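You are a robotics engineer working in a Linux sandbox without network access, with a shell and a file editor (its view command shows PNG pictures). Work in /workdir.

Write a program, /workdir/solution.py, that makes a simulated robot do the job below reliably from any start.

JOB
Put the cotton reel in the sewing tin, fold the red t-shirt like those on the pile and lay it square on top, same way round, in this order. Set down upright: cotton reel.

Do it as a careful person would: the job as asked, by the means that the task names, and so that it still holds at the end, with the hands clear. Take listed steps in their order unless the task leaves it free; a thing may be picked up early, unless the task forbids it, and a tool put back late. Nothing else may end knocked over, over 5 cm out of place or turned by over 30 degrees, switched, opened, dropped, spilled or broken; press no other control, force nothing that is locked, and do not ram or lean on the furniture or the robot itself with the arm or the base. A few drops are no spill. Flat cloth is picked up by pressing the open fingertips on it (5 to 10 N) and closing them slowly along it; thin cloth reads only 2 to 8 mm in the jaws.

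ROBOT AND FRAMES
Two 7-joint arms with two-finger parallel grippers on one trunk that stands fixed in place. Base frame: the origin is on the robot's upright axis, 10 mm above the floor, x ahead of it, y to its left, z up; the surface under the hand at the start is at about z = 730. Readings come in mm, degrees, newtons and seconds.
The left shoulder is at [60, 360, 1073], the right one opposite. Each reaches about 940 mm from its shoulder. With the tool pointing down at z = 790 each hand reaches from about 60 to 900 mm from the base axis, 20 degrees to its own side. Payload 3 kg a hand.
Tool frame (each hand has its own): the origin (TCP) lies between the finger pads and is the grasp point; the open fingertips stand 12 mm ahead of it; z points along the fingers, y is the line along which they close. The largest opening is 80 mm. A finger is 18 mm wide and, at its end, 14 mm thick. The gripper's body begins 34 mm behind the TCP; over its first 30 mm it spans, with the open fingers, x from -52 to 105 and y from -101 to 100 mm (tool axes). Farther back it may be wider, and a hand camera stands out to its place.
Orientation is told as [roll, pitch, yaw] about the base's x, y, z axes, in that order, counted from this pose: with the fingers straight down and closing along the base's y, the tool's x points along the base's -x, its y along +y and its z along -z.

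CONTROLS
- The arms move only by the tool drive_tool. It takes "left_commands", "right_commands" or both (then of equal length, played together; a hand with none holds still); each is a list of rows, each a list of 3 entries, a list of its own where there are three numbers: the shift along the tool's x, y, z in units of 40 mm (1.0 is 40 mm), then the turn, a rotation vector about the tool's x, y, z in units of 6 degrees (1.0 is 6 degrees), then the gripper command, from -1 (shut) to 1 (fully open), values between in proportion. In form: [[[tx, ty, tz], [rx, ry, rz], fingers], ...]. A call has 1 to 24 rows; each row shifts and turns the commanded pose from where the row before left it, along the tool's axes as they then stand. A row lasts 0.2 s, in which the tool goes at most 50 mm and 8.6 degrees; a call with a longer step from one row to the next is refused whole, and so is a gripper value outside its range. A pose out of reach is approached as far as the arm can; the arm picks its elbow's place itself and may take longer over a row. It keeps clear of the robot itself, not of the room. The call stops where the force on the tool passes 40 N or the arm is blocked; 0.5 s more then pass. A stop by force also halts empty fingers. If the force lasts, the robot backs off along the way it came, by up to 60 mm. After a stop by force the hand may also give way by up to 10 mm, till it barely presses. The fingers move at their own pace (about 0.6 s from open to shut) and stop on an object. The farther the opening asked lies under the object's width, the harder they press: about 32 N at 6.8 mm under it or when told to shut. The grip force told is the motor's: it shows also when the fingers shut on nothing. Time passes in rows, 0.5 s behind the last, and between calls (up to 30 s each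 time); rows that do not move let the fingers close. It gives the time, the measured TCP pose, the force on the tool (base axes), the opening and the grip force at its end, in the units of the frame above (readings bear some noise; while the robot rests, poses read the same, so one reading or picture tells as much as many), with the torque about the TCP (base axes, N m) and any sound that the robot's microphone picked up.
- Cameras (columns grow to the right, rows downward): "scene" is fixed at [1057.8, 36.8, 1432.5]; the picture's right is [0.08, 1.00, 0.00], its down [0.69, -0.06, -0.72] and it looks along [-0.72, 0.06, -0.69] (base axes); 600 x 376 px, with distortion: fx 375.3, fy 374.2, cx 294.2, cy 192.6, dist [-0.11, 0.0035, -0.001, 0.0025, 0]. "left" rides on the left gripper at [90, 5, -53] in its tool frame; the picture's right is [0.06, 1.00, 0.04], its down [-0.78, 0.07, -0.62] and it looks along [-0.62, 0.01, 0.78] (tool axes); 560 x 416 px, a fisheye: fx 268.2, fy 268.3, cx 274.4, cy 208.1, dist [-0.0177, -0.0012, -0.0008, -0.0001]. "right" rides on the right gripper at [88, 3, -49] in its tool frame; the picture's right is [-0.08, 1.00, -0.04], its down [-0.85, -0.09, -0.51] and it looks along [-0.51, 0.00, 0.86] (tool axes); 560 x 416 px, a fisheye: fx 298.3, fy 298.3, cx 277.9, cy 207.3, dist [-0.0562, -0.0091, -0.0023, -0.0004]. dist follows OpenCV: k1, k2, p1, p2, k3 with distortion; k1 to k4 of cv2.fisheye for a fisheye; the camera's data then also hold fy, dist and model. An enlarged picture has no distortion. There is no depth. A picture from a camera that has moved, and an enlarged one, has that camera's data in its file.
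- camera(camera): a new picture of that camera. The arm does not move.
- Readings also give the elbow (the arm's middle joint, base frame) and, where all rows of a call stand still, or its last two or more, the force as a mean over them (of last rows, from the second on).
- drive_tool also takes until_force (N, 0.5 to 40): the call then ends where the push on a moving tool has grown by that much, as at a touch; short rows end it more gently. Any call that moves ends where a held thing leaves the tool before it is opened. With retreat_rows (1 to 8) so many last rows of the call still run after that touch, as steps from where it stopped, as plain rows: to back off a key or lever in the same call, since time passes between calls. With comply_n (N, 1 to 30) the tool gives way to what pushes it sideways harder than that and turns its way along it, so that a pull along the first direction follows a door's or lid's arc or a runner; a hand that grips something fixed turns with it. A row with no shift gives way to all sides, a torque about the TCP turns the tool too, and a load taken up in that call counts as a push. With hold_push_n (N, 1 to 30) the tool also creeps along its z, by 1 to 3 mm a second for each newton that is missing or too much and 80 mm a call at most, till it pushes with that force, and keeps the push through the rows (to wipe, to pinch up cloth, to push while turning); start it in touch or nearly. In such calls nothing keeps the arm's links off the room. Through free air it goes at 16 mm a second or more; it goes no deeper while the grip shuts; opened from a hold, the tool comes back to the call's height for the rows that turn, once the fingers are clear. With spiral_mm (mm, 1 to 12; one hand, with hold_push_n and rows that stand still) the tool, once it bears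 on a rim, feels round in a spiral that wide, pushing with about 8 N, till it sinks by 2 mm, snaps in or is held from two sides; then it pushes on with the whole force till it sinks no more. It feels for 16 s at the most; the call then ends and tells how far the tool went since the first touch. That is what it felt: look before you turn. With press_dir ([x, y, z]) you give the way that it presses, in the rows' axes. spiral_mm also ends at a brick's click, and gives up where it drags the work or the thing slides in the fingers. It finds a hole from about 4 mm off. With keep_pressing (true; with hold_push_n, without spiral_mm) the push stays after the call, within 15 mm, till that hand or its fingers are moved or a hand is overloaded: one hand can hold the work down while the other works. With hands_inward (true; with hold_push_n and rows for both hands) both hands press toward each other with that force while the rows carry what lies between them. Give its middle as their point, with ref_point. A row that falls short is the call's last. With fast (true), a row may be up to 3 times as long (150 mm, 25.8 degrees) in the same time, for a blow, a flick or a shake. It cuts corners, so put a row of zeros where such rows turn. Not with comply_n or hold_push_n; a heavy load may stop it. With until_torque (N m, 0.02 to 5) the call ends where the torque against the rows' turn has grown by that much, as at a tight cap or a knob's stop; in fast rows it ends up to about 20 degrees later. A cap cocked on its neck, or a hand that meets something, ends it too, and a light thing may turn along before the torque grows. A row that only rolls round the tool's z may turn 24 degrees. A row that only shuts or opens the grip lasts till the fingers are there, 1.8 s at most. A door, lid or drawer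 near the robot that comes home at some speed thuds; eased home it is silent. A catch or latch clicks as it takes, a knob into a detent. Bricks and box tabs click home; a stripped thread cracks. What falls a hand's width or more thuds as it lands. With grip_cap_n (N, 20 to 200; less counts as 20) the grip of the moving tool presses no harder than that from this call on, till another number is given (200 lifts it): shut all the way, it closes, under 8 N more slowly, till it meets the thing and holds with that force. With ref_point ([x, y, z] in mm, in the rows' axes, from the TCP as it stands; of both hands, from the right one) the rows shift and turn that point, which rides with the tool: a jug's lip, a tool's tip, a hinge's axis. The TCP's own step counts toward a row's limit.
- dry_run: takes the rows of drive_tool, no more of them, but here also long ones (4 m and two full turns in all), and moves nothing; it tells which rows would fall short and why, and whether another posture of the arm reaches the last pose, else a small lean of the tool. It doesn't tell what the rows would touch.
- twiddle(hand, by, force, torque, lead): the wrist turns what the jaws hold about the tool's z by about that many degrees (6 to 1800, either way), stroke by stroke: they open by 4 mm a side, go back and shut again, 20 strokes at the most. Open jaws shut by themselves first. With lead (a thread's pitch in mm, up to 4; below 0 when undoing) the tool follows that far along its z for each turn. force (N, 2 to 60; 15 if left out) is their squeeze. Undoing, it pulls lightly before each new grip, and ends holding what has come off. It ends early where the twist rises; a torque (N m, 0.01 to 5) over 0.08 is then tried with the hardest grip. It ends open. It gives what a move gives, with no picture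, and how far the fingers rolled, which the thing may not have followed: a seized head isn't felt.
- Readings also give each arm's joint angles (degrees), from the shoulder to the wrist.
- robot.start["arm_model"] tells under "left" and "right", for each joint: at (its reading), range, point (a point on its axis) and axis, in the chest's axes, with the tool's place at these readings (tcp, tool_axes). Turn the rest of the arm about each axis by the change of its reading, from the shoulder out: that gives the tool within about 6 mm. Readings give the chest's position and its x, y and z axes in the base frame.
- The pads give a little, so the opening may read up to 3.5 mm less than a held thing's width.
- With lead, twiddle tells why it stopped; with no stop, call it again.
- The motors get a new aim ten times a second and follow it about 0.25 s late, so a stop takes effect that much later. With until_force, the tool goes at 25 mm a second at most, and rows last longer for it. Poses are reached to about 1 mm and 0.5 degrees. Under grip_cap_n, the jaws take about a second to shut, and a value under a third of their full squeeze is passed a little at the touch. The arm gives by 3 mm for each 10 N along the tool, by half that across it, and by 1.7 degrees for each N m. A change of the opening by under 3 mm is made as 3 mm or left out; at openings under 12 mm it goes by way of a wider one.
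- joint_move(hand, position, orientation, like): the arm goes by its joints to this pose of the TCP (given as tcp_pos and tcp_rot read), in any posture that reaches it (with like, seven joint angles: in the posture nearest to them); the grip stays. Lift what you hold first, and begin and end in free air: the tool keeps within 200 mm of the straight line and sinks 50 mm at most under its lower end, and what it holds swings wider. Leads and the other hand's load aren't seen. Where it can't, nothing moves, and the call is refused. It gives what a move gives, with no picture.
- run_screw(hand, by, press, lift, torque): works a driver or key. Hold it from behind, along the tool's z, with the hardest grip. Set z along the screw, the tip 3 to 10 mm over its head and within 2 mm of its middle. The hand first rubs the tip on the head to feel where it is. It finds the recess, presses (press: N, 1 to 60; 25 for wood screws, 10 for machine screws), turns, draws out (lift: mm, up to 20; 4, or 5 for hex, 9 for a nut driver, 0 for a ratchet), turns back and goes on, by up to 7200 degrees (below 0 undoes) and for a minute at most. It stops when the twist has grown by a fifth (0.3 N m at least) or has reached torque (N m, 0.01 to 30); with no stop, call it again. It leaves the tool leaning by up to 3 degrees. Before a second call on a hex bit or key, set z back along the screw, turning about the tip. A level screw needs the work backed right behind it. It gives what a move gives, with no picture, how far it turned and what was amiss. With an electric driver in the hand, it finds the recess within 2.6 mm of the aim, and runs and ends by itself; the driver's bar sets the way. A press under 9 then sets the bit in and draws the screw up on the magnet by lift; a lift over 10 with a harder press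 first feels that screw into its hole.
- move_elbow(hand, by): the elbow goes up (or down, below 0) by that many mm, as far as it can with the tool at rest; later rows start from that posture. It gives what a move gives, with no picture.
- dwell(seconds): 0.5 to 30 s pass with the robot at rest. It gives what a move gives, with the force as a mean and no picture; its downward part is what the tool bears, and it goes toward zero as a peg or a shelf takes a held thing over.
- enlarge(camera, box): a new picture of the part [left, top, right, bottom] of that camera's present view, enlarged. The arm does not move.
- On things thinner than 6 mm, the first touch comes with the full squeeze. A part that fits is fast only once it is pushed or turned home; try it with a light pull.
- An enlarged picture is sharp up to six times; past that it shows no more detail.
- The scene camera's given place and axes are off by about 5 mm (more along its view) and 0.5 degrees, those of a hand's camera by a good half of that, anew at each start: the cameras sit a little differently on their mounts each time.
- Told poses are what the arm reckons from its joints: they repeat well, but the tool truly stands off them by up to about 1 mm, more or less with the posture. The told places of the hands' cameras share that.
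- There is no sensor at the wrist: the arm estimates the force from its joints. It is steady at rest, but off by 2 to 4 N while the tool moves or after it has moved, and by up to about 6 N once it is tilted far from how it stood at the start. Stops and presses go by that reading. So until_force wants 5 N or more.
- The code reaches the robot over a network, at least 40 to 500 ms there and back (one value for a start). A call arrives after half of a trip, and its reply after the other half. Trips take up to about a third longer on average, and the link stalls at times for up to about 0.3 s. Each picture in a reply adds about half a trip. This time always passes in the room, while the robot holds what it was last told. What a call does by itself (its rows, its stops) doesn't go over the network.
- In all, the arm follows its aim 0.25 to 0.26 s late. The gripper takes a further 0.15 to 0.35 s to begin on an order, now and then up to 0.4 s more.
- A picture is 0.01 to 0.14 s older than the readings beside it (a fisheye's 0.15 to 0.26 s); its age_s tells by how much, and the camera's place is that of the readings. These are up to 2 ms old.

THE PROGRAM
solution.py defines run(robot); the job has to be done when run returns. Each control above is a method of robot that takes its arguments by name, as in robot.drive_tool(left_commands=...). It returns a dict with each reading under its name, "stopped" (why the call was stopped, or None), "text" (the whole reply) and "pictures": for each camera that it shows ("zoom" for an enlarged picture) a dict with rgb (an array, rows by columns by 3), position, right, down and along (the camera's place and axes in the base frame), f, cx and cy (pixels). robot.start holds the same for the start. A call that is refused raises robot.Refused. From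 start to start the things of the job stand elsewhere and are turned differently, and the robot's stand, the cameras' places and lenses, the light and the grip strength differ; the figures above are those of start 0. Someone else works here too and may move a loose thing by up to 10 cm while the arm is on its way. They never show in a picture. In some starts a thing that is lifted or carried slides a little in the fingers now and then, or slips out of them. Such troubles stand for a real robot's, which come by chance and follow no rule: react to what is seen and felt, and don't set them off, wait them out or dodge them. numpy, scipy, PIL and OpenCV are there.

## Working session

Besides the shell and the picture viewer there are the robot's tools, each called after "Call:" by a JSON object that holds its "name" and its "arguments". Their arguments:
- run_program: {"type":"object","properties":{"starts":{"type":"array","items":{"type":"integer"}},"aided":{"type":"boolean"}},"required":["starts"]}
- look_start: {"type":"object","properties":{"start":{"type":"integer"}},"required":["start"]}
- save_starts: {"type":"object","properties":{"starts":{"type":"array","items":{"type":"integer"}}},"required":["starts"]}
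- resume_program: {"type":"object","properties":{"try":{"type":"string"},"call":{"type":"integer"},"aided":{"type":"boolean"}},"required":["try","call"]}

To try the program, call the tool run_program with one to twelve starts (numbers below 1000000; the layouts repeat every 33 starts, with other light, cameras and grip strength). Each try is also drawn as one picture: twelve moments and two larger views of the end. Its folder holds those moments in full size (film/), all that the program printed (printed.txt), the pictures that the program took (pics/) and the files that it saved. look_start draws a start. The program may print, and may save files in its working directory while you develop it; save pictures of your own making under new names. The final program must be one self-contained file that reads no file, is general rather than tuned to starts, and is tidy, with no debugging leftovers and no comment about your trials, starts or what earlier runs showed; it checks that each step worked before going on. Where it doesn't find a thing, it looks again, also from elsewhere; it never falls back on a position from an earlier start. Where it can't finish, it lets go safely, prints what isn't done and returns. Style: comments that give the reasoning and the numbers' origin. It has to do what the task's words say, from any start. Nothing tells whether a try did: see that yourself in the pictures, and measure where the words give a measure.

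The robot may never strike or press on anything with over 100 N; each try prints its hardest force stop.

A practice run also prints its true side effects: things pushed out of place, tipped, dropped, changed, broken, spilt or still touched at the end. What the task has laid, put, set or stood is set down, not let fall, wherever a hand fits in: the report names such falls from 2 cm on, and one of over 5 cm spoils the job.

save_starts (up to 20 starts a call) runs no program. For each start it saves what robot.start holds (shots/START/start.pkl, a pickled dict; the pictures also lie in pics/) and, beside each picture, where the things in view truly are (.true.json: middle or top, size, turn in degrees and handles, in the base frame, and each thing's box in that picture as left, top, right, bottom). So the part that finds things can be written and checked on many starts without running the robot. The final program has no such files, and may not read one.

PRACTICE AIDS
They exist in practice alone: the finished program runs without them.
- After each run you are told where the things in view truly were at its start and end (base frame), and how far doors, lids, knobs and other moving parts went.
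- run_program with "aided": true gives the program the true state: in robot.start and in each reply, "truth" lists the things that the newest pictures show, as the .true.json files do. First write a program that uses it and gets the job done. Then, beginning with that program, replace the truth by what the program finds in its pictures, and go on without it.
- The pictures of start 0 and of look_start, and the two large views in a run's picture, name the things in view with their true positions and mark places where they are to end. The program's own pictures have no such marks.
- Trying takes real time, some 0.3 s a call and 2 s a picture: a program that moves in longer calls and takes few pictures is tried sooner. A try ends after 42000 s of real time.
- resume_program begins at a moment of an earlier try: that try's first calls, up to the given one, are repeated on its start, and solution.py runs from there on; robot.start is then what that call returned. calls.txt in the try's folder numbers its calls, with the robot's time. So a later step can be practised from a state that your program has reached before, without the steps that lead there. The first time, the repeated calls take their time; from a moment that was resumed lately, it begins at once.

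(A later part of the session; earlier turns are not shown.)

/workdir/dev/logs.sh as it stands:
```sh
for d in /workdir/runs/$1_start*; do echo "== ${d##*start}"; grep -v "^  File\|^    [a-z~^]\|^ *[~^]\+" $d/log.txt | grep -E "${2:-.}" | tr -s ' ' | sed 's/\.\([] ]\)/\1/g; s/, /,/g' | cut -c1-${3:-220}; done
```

```bash
cd /workdir; bash dev/logs.sh 043 'hole_contrast|TROUBLE|FAIL|STOP' 200 | head -80; ls runs | tail -15
```

```text
== 102
 TROUBLE test ['whole','stow_reel','search']
hole_contrast reel 0.02
hole_contrast reel -0.00
hole_contrast reel 0.04
hole_contrast reel 0.00
hole_contrast reel 0.01
hole_contrast reel -0.00
hole_contrast reel -0.02
hole_contrast reel -0.00
hole_contrast reel -0.01
 #260 STOP in row 4 (right hand): the held thing left the tool; the commanded pose is now the measured 
 TROUBLE it slipped out of the fingers ['whole','stow_reel','right_reel']
 TROUBLE the cotton reel could not be stood in the tin ['<module>','whole','stow_reel']
FAIL Trouble('the cotton reel could not be stood in the tin') ['stow_reel:837']
== 134
 #7 STOP in row 24 (left hand): the force on the tool passed its limit at 40 N (the readings are from
 TROUBLE test ['whole','stow_reel','search']
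hole_contrast reel 0.04
hole_contrast reel -0.00
hole_contrast reel 0.06
hole_contrast reel 0.00
hole_contrast reel 0.00
hole_contrast reel 0.01
hole_contrast reel 0.01
hole_contrast reel -0.00
hole_contrast reel 0.00
hole_contrast reel 0.00
 TROUBLE the cotton reel could not be stood in the tin ['<module>','whole','stow_reel']
FAIL Trouble('the cotton reel could not be stood in the tin') ['stow_reel:837']
== 146
 TROUBLE test ['whole','stow_reel','search']
hole_contrast reel -0.02
hole_contrast reel 0.00
hole_contrast reel 0.01
 TROUBLE the fingers missed the reel ['stow_reel','right_reel','take_reel']
hole_contrast reel 0.05
hole_contrast reel -0.01
hole_contrast reel 0.02
hole_contrast reel -0.00
hole_contrast reel 0.08
hole_contrast reel 0.00
 TROUBLE the cotton reel could not be stood in the tin ['<module>','whole','stow_reel']
FAIL Trouble('the cotton reel could not be stood in the tin') ['stow_reel:837']
== 165
 TROUBLE the fingers missed the reel ['<module>','whole','take_reel']
FAIL Slipped('the fingers missed the reel') ['take_reel:845']
== 173
 TROUBLE test ['whole','stow_reel','search']
hole_contrast reel -0.01
hole_contrast reel 0.09
hole_contrast reel -0.00
hole_contrast reel 0.04
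hole_contrast reel 0.00
hole_contrast reel 0.02
hole_contrast reel -0.01
hole_contrast reel 0.01
hole_contrast reel 0.01
hole_contrast reel 0.04
 TROUBLE the cotton reel could not be stood in the tin ['<module>','whole','stow_reel']
FAIL Trouble('the cotton reel could not be stood in the tin') ['stow_reel:837']
== 177
 TROUBLE test ['whole','stow_reel','search']
hole_contrast reel -0.00
hole_contrast reel 0.00
hole_contrast reel 0.00
hole_contrast reel -0.01
hole_contrast reel -0.00
hole_contrast reel 0.00
hole_contrast reel -0.00
hole_contrast reel 0.00
hole_contrast reel 0.00
hole_contrast reel 0.00
 TROUBLE the cotton reel could not be stood in the tin ['<module>','whole','stow_reel']
FAIL Trouble('the cotton reel could not be stood in the tin') ['stow_reel:837']
== 182
 TROUBLE test ['whole','stow_reel','search']
 #78 STOP in row 5 (right hand): the held thing left the tool; the commanded pose is now the measured 
 TROUBLE it slipped out of the fingers ['whole','stow_reel','right_reel']
hole_contrast reel 0.01
042_start193
042_start194
042_start195
043_start102
043_start134
043_start146
043_start165
043_start173
043_start177
043_start182
043_start183
043_start190
043_start193
043_start194
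043_start195
```

```bash
cd /workdir; cat src/a_base.py
```

```text
"""Put the cotton reel in the sewing tin, then fold the t-shirt and lay it on the pile.

The shirt lies face down with its hem toward the robot. Both hands fold its two sides in
and its hem up to the neck. The packet is turned half round on the table, lifted by the
corners of its crease and draped onto the pile, which turns it over: chest up, collar
away from the robot. Where a grip is out of reach or too near the tin or the pile, the
cloth is first slid along the table under the fingertips.

Lengths are in mm, angles in degrees, forces in N, all in the base frame.
"""
import re
from dataclasses import dataclass, field, replace

import cv2
import numpy as np
from scipy import ndimage
from scipy.optimize import least_squares
from scipy.spatial.transform import Rotation

SIDE = {"left": 1, "right": -1}
UP = np.array([0.0, 0.0, 1.0])

# From the robot's description.
TABLE_GUESS = 740       # the work top, give or take 10; it is then found by touch
TIP = 12                # fingertips ahead of the TCP
WIDE = 80               # largest opening
CAMERA_AT = (89, 4, -51)  # about where a hand's camera sits in the tool frame
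PRESS = 7               # middle of the 5 to 10 N that pinching cloth takes
EMPTY = 1.2             # cloth reads 2 to 8 in the jaws
MAX_ROWS = 24


class Trouble(Exception):
    """A step could not be done."""


class Slipped(Trouble):
    """What a hand held has left it."""


# ---------------------------------------------------------------- geometry

def direction(heading):
    return np.array([np.cos(np.radians(heading)), np.sin(np.radians(heading)), 0.0])


def heading_of(vector):
    return float(np.degrees(np.arctan2(vector[1], vector[0])))


def wrap(angle, period=360):
    return (angle + period / 2) % period - period / 2


def at_height(point, z):
    return np.array([point[0], point[1], z], float)


def circle(middle, radius):
    return middle + radius * np.array([direction(angle) for angle in range(0, 360, 12)])


def along_polyline(corners, spacing):
    """Points about `spacing` apart on the lines between the corners."""
    corners = np.asarray(corners, float)
    return np.concatenate([np.linspace(a, b, max(1, round(np.linalg.norm(b - a) / spacing)), endpoint=False)
                           for a, b in zip(corners, corners[1:])])


class Frame:
    """Level axes: `a` runs ahead (on a shirt, toward the collar), `c` to the left of it."""

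    def __init__(self, origin, heading):
        self.origin, self.heading = np.asarray(origin, float), heading
        self.ahead, self.left = direction(heading), direction(heading + 90)

    def at(self, a, c, z=0.0):
        return self.origin + np.multiply.outer(a, self.ahead) + np.multiply.outer(c, self.left) + z * UP

    def local(self, points):
        offset = points - self.origin
        return offset @ self.ahead, offset @ self.left


class Box(Frame):
    """A rectangle about the frame's origin."""

    def __init__(self, origin, heading, length, width):
        super().__init__(origin, heading)
        self.length, self.width = length, width

    def rim(self):
        corners = np.array([(1, 1), (1, -1), (-1, -1), (-1, 1), (1, 1)]) * (self.length / 2, self.width / 2)
        return self.at(*along_polyline(corners, 15).T)


@dataclass(frozen=True)
class Pose:
    """A hand: turned by `yaw` while pointing down, then tipped so that the fingers point
    toward the level vector `lean` by as many degrees as that is long."""
    point: np.ndarray
    yaw: float
    opening: float = WIDE
    lean: np.ndarray = field(default_factory=lambda: np.zeros(3))

    def axes(self):
        turn = Rotation.from_rotvec(np.cross(self.lean, UP), degrees=True) \
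            * Rotation.from_euler("z", self.yaw, degrees=True)
        return turn.as_matrix() @ np.diag([-1.0, 1.0, -1.0])

    def but(self, **changes):
        return replace(self, **changes)

    def moved(self, shift):
        return self.but(point=self.point + shift)

    def toward(self, other, share):
        return Pose(*(mine + share * (theirs - mine) for mine, theirs in zip(vars(self).values(),
                                                                             vars(other).values())))


def shoulder(hand):
    return np.array([60.0, 360.0 * SIDE[hand], 1073.0])


def stretch(hand, pose, shift=0.0):
    """Distance from shoulder to wrist. In the arm model the wrist lies 207 behind the
    TCP and 88 off the tool's axis; the elbow's range lets it be 200 to 710 away."""
    axis = pose.axes()[:, 2]
    offset = pose.point + shift - 207 * axis - shoulder(hand)
    return np.hypot(np.linalg.norm(np.cross(offset, axis), axis=-1) - 88, offset @ axis)


LONGEST, SHORTEST = 700, 235    # the elbow's range, less a margin


def wrist_bend(hand, pose):
    """Angle between the forearm and the plumb line, elbow up. In the arm model the elbow is
    327 from the shoulder and 393 from the wrist, and 12 degrees off the forearm's axis."""
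    reach = stretch(hand, pose)
    rise = (pose.point - 207 * pose.axes()[:, 2] - shoulder(hand))[2]
    at_wrist = np.arccos((393 ** 2 + reach ** 2 - 327 ** 2) / (2 * 393 * reach))
    return 78 + np.degrees(np.arcsin(np.clip(rise / reach, -1, 1)) - at_wrist)


def within_reach(hand, pose, along=None):
    """The pose, leaned outward or inward (or only `along` a direction) as far as the arm needs
    to get there. The wrist is kept bent: once straight, it may flip over and meet its stops."""
    outward = direction(heading_of(pose.point - shoulder(hand)))
    step = 1.5 * (outward if along is None else along)
    for _ in range(30):
        reach = stretch(hand, pose)
        if reach > LONGEST:
            pose = pose.but(lean=pose.lean + step)
        elif reach < SHORTEST or wrist_bend(hand, pose) - pose.lean @ outward < 8:
            pose = pose.but(lean=pose.lean - step)
        else:
            break
    return pose


def viewing_pose(point, height, yaw):
    """Puts the hand's camera `height` over the point. With 23 degrees of lean, the part
    of the picture that the fingers leave free (about 60 degrees) is centred on it."""
    pose = Pose(point + height * UP, yaw, lean=-23 * direction(yaw))
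    return pose.moved(-pose.axes() @ CAMERA_AT)


# ---------------------------------------------------------------- motion

class Hands:
    """Moves the hands through poses, and keeps the latest readings."""

    def __init__(self, robot):
        self.robot, self.reading = robot, robot.start
        self.pose = {hand: self._measured(hand, self.width(hand)) for hand in SIDE}
        self.mark()

    def width(self, hand):
        return self.reading[hand + "_gripper_width"]

    def squeeze(self, hand):
        return self.reading[hand + "_grasp_force"]

    def holds(self, hand):
        return self.pose[hand].opening == 0 and self.width(hand) > EMPTY

    def _measured(self, hand, opening):
        point = np.array(self.reading[hand + "_tcp_pos"], float)
        turn = Rotation.from_euler("xyz", self.reading[hand + "_tcp_rot"], degrees=True)
        fingers = turn.apply(-UP)
        lean = np.degrees(np.arccos(min(1.0, -fingers[2]))) * direction(heading_of(fingers))
        yaw = (Rotation.from_rotvec(np.cross(UP, lean), degrees=True) * turn).as_rotvec(degrees=True)[2]
        # Count the yaw from the middle of the last joint's range, so that no turn passes its stop.
        middle = heading_of(point - shoulder(hand)) - 45 * SIDE[hand]
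        return Pose(point, middle + wrap(yaw - middle), opening, lean)

    def picture(self, hand):
        self.reading = self.robot.dwell(seconds=0.5)    # the arm lags, and so does the picture
        picture = self.robot.camera(camera=hand)["pictures"][hand]
        return dict(picture, hand=hand, pose=self._measured(hand, self.width(hand)))

    def _rows(self, hand, path):
        rows, last = [], self._measured(hand, 0)
        for pose in path:
            axes = last.axes()
            turn = Rotation.from_matrix(axes.T @ pose.axes()).as_rotvec(degrees=True)
            rows.append([((pose.point - last.point) @ axes / 40).tolist(), (turn / 6).tolist(),
                         float(np.clip(2 * pose.opening / WIDE - 1, -1, 1))])
            last = pose
        return rows

    def play(self, paths, carrying=False, insist=True, **options):
        """One row for each pose. Returns whether `until_force` ended it at a touch."""
        while any(paths.values()):
            part = {hand: path[:MAX_ROWS] for hand, path in paths.items()}
            commands = {hand + "_commands": self._rows(hand, path) for hand, path in part.items()}
            self.reading = self.robot.drive_tool(**commands, **options)
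            stopped = self.reading["stopped"] or ""
            row = re.search(r"row (\d+)", stopped)
            done = int(row.group(1)) if row else MAX_ROWS
            aims = {hand: path[:done][-1] for hand, path in part.items()}
            self.pose.update({hand: self._measured(hand, aim.opening) for hand, aim in aims.items()})
            short = "out of reach" in self.reading["text"] and any(
                np.linalg.norm(self.pose[hand].point - aim.point) > 6 for hand, aim in aims.items())
            for hand, path in part.items():
                self.trail[hand] += path[:done]
            # Cloth that only shifts between the fingers is also told as having left them.
            lost = "left the tool" in stopped
            if carrying and not all(self.holds(hand) for hand in part):
                raise Slipped("it slipped out of the fingers")
            if "as much as was asked" in stopped or ("until_force" in options and "force" in stopped):
                return True
            if stopped and not lost:
                raise Trouble("the arm was " + stopped)
            if short and not insist:
                raise Trouble("a pose was out of reach")
            if short or lost:
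                self.move({hand: [aim] for hand, aim in aims.items()}, carrying=carrying, insist=False, **options)
            paths = {hand: path[done:] for hand, path in paths.items()}
        return False

    def move(self, routes, step=42, turn=7.5, **options):
        """Both hands pass their lists of poses together, `step` mm a row at most."""
        last, paths = dict(self.pose), {hand: [] for hand in routes}
        for poses in zip(*routes.values()):
            aims = dict(zip(routes, poses))
            count = int(np.ceil(max(
                max(1, np.linalg.norm(aim.point - last[hand].point) / step,
                    np.hypot(1.1 * (aim.yaw - last[hand].yaw), 1.1 * np.linalg.norm(aim.lean - last[hand].lean)) / turn)
                for hand, aim in aims.items())))
            for hand, aim in aims.items():
                paths[hand] += [last[hand].toward(aim, (row + 1) / count).but(opening=aim.opening)
                                for row in range(count)]
            last = aims
        return self.play(paths, **options)

    def go(self, hand, *poses, **options):
        return self.move({hand: poses}, **options)

    def shift(self, hands, *shifts, **options):
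        self.move({hand: [within_reach(hand, self.pose[hand].moved(shift)) for shift in shifts] for hand in hands},
                  **options)

    def mark(self):
        self.trail = {hand: [pose] for hand, pose in self.pose.items()}

    def retrace(self):
        """Both hands go back the way they came since the mark."""
        self.move({hand: trail[::-1] for hand, trail in self.trail.items()})

    def untwist(self, hand):
        """The elbow drifts sideways as the hand goes to and fro; this brings it back up."""
        joints = self.reading[hand + "_joint angles"]
        if max(abs(joints[2]), abs(joints[4])) > 20:
            heading = heading_of(self.pose[hand].point - shoulder(hand)) * -SIDE[hand]
            self.reading = self.robot.joint_move(
                hand=hand, position=self.reading[hand + "_tcp_pos"], orientation=self.reading[hand + "_tcp_rot"],
                like=[heading, 20, 0, 125, 0, 35, heading + self.pose[hand].yaw * SIDE[hand]])

    def grip(self, hands, opening):
        """A call of one row that stands still lasts till the fingers are there."""
        self.play({hand: [self._measured(hand, opening)] for hand in hands})

    def touch_down(self, hand, pose, **options):
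        """Sinks toward a pose till it touches. The force estimate can feign a touch, so two must agree."""
        last = np.inf
        for _ in range(6):
            if not self.go(hand, pose, step=2, until_force=5, **options):
                break
            height = self.pose[hand].point[2]
            if abs(height - last) < 1.5:
                return True
            last = height
            self.go(hand, self.pose[hand].moved(8 * UP), **options)
        return False
```

```bash
cd /workdir; cat src/b_vision.py
```

```text
# ---------------------------------------------------------------- vision

REEL_HEIGHT = 48    # usual for a reel, and about that of the tin; the true one is triangulated
REEL_RADIUS = 16    # of its flanges

# Left half of the outline of the spread shirt (a, c), measured in pictures from above:
# hem, armpit, the sleeve's two corners, shoulder line, neck. Its scale is fitted.
HEM_CORNER, ARMPIT, CUFF_LOW, CUFF_TOP = (0, 181), (292, 183), (279, 219), (383, 277)
NECK = 484
HALF_SHIRT = np.array([(0, 0), HEM_CORNER, ARMPIT, CUFF_LOW, CUFF_TOP, (443, 175), (484, 68), (496, 57),
                       (NECK, 20), (NECK, 0)], float)


def project(picture, points):
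    """Pixels of points in a hand camera's (fisheye) picture, and the angle off its axis."""
    offset = points - np.asarray(picture["position"])
    x, y, z = (offset @ np.asarray(picture[axis]) for axis in ("right", "down", "along"))
    off_axis = np.hypot(x, y) + 1e-9
    angle = np.arctan2(off_axis, z)
    gain = angle * np.polyval([*picture["dist"][::-1], 1], angle ** 2) / off_axis
    return picture["cx"] + picture["f"] * gain * x, picture["cy"] + picture["fy"] * gain * y, angle


class View:
    """A hand camera's picture, laid flat on the level plane through `centre`."""

    def __init__(self, picture, centre, radius, cell=2.0):
        self.picture, self.cell = picture, cell
        self.eye = np.asarray(picture["position"], float)
        steps = np.arange(-radius, radius, cell)
        self.points = Frame(centre, 0).at(*np.meshgrid(steps, steps, indexing="ij"))
        column, row, angle = project(picture, self.points)
        rgb = cv2.GaussianBlur(np.asarray(picture["rgb"], np.float32), (0, 0), 0.7)
        rgb = cv2.remap(rgb, column.astype(np.float32), row.astype(np.float32), cv2.INTER_LINEAR)
        self.seen = (rgb.max(axis=2) > 14) & (angle < 1.15) & ~self._behind_fingers()
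        # Ratios of the channels hardly change with shade; the 4 calms the grain in the dark.
        self.red, self.green, self.blue = np.log(rgb + 4).transpose(2, 0, 1)
        self.warmth = self.red - self.blue
        # Wood also has more red than green, but unlike the cloth it is yellowish too.
        self.redness = self.red - self.green - (self.green - self.blue) / 2

    def _behind_fingers(self):
        pose = self.picture["pose"]
        eye, rays = (self.eye - pose.point) @ pose.axes(), (self.points - self.eye) @ pose.axes()
        reach = (eye[0] - 10) / np.maximum(-rays[..., 0], 1e-6)     # to the fingers' near faces
        across = np.abs(eye[1] + reach * rays[..., 1]) - pose.opening / 2
        depth = eye[2] + reach * rays[..., 2]
        return (depth < -28) | ((depth < TIP + 3) & (across > -8) & (across < 50) & (reach < 1))

    def blobs(self, mask, least, most=np.inf):
        """Connected parts of a mask, holes filled, with areas (mm2) in a range; largest first."""
        mask = cv2.morphologyEx((mask & self.seen).astype(np.uint8), cv2.MORPH_OPEN, np.ones((3, 3), np.uint8))
        outlines, _ = cv2.findContours(mask, cv2.RETR_EXTERNAL, cv2.CHAIN_APPROX_SIMPLE)
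        return [cv2.fillPoly(np.zeros_like(mask), [outline], 1) > 0
                for outline in sorted(outlines, key=cv2.contourArea, reverse=True)
                if least <= cv2.contourArea(outline) * self.cell ** 2 <= most]

    def area(self, blob):
        return blob.sum() * self.cell ** 2

    def middle(self, blob):
        return self.points[blob].mean(axis=0)

    def distance(self, blob):
        """Signed distance to a blob's edge, negative inside."""
        outside, inside = (cv2.distanceTransform(part.astype(np.uint8), cv2.DIST_L2, 5) for part in (~blob, blob))
        return np.where(blob, 0.5 - inside, outside - 0.5) * self.cell

    def around(self, blob, near, far):
        distance = self.distance(blob)
        return (distance > near) & (distance < far) & self.seen

    def cells(self, points):
        return (points - self.points[0, 0])[..., :2] / self.cell

    def sample(self, image, points):
        return ndimage.map_coordinates(image, self.cells(points).T, order=1, mode="nearest", output=float)

    def covered_by(self, points):
        """The cells that a convex body, given by points on it, hides from the camera."""
        rays = points - self.eye
        flat = self.eye + rays * (self.points[0, 0, 2] - self.eye[2]) / np.minimum(rays[:, 2:], -10)
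        hull = cv2.convexHull(self.cells(flat)[:, ::-1].round().astype(np.int32))
        return cv2.fillConvexPoly(np.zeros(self.seen.shape, np.uint8), hull, 1) > 0


def patches(view, score, least):
    """Patches of at least that area whose score stands out from the wood's, largest first. Cameras
    and light differ, so the level starts a little under the highest score, and is then set between
    the cloth and the wood round it, nearer the wood as sheen pales the cloth."""
    warm = view.seen & (view.warmth > 0.2) & (view.red > 3.7)
    if warm.sum() < 500:
        return []
    low, high = np.percentile(score[warm], [15, 95])
    level = max(0.72 * high, (low + high) / 2)
    for far in (80, 60, 40):
        blobs = view.blobs(score > level, least / 3)
        ring = blobs and view.around(np.any(blobs, axis=0), 8, far) & warm
        if not np.any(ring):
            return []
        cloth, wood = np.median(score[blobs[0]]), np.median(score[ring])
        level = wood + 0.42 * (cloth - wood)
    return view.blobs(score > level, least) if cloth - wood > 0.17 else []


def red_patches(view, least):
    """Red cloth. It is also darker than the wood, but so are shadows: that counts only where colour fails."""
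    darkness = np.where(view.red - view.green > 0.25, 4.6 - view.green, 0)
    return patches(view, view.redness, least) or patches(view, view.redness + 0.4 * darkness, least)


def match_height(pictures, centre, radius, heights):
    """The height at which two pictures of a level, patterned surface agree best."""
    def agreement(z):
        first, second = (View(picture, at_height(centre, z), radius) for picture in pictures)
        both = first.seen & second.seen
        return np.corrcoef(first.green[both], second.green[both])[0, 1]

    return max(heights, key=agreement)


def shirt_outline(scale):
    return np.concatenate([along_polyline(HALF_SHIRT * (1, side), 10) for side in (1, -1)]) * scale


def fit_outline(view, blob, outline, guess, free_scale=False):
    """Lays an outline on a blob's edge, heedless of parts that are missing or turned over.
    Returns its frame, its scale and the share of it that lies within 6 mm of the edge."""
    distance = view.distance(blob)

    def frame(values):
        return Frame(at_height(values, guess.origin[2]), values[2])

    def misses(values):
        return view.sample(distance, frame(values).at(*(outline * (values[3] if free_scale else 1)).T))

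    values = [*guess.origin[:2], guess.heading, 1.0]
    for tolerance in (15, 3):
        values = least_squares(misses, values, loss="cauchy", f_scale=tolerance, x_scale=[1, 1, 0.2, 0.003],
                               bounds=([-np.inf] * 3 + [0.85], [np.inf] * 3 + [1.15]), max_nfev=25).x
    return frame(values), values[3], np.mean(np.abs(misses(values)) < 6)


def fit_box(view, blob, heading):
    """The rectangle that follows a blob's edge, with the axis nearest to `heading` ahead."""
    points = view.points[blob]
    edge = view.points[blob & ~ndimage.binary_erosion(blob)]
    angle = cv2.minAreaRect(edge[:, :2].astype(np.float32))[2]
    guess = Frame(points.mean(axis=0), heading + wrap(angle - heading, 90))

    def box(values):
        return Box(at_height(values, guess.origin[2]), *values[2:])

    def misses(values):
        a, c = box(values).local(edge)
        return np.maximum(np.abs(a) - values[3] / 2, np.abs(c) - values[4] / 2) + view.cell / 2

    size = [np.std(side) * 12 ** 0.5 for side in guess.local(points)]
    return box(least_squares(misses, [*guess.origin[:2], guess.heading, *size], loss="soft_l1", f_scale=5).x)


def fit_folded(view, blob, heading):
    """A folded shirt's rectangle, collar ahead. The chest print lies nearer the fold than
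    the collar; `heading` decides only where no print shows."""
    printed = (view.distance(blob) < -12) & (view.green > np.median(view.green[blob]) + 0.7) & view.seen
    if view.area(printed) > 300:
        offset = view.middle(blob) - view.middle(printed)
        if np.linalg.norm(offset) > 15:
            heading = heading_of(offset)
    return fit_box(view, blob, heading)


def find_edge(points, guess, out):
    """How far toward `out` from a guess the cloth ends, over a finger's width."""
    a, c = Frame(guess, heading_of(out)).local(points)
    band = a[(np.abs(c) < 10) & (np.abs(a) < 90)]
    if len(band) < 20:
        raise Trouble("the t-shirt's edge is not where it should be")
    return np.percentile(band, 99)


def find_corner(points, guess, out, aside):
    """Where the cloth's edges facing `out` and `aside` meet near a guess. They are
    taken 24 from the corner, which may itself be round."""
    for first, second in [(out, aside), (aside, out)] * 3:
        guess = guess + first * find_edge(points, guess - 24 * second, first)
    return guess


@dataclass
class Disc:
    middle: np.ndarray
    diameter: float
    roundness: float
    blob: np.ndarray


def find_discs(view, mask, smallest, largest):
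    """Round patches of a mask that stand on the table: what lies round them is coloured,
    unlike the grey floor and the white robot. Their hulls bridge glare and holes."""
    discs = []
    for part in view.blobs(mask, 0.25 * smallest ** 2, largest ** 2):
        centre, radius = cv2.minEnclosingCircle(view.points[part][:, :2].astype(np.float32))
        diameter = 2 * radius + view.cell / 2
        if not smallest < diameter < largest:
            continue
        blob = view.covered_by(view.points[part])
        roundness = view.area(blob) / (np.pi * diameter ** 2 / 4)
        ring = view.around(blob, 5, 25)
        if roundness > 0.7 and ring.any() and np.mean(np.abs(view.warmth[ring]) > 0.3) > 0.5:
            discs.append(Disc(at_height(centre, view.points[0, 0, 2]), diameter, roundness, blob))
    return discs


def find_tin(view):
    """The tin is the one blue, round thing, a hand's span across. Glare pales its floor,
    so paler levels are tried too."""
    discs = [disc for level in (-0.3, -0.05, 0.2) for disc in find_discs(view, view.warmth < level, 85, 175)
             if np.percentile(view.warmth[disc.blob], 25) < -0.45]
    return max(discs, key=lambda disc: disc.roundness, default=None)


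def find_flange(view):
    """The reel's cream top. Wood and cloth hold little blue, so it stands out most in that
    channel; several levels are tried, and the roundest, best set-off disc is taken."""
    def merit(disc):
        contrast = np.median(view.blue[disc.blob]) - np.percentile(view.blue[view.around(disc.blob, 5, 25)], 80)
        return min(contrast, 0.6) * disc.roundness

    pale = (view.red - view.green < 0.25) & (view.warmth > -0.25)
    discs = [disc for level in (4.5, 4.7, 4.9, 5.1) for disc in find_discs(view, pale & (view.blue > level), 23, 46)]
    return max((disc for disc in discs if merit(disc) > 0.25), key=merit, default=None)


def find_lying_reel(view):
    """A reel on its side: red thread between two thin, pale bars. Returns a frame along its axis."""
    spots = view.points[::2, ::2][((view.redness > 0.5) & ndimage.minimum_filter(view.seen, 40))[::2, ::2]]
    if not len(spots):
        return None

    def bar(heading, a):
        offsets = Frame(np.zeros(3), heading).at(a, np.linspace(-12, 12, 4))
        return np.mean([view.sample(view.blue, spots + offset) for offset in offsets], axis=0)

    def best(heading, half):
        merits = np.minimum(*(bar(way, half) - np.maximum(bar(way, half + 16), bar(way, half - 12))
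                              for way in (heading, heading + 180)))
        return merits.max(), Frame(spots[merits.argmax()], heading)

    merit, frame = max((best(heading, half) for heading in range(0, 180, 6) for half in (19, 21, 23, 25)),
                       key=lambda found: found[0])
    return frame if merit > 0.2 else None



def hole_contrast(view, reel):
    """The reel's top has a hole, 7 across, and its foot is plain. For a lying reel's near face:
    by how much its darkest spot is darker than all of a ring round that spot."""
    c, z = np.mgrid[-7:8, -7:8].reshape(2, -1)
    spots = reel.at(-REEL_HEIGHT / 2, c) + np.outer(REEL_RADIUS + z, UP)
    ring = [view.sample(view.green, spots + x * reel.left + y * UP) for x, y, _ in circle(0, 6)]
    return np.max(np.min(ring, axis=0) - view.sample(view.green, spots))
```

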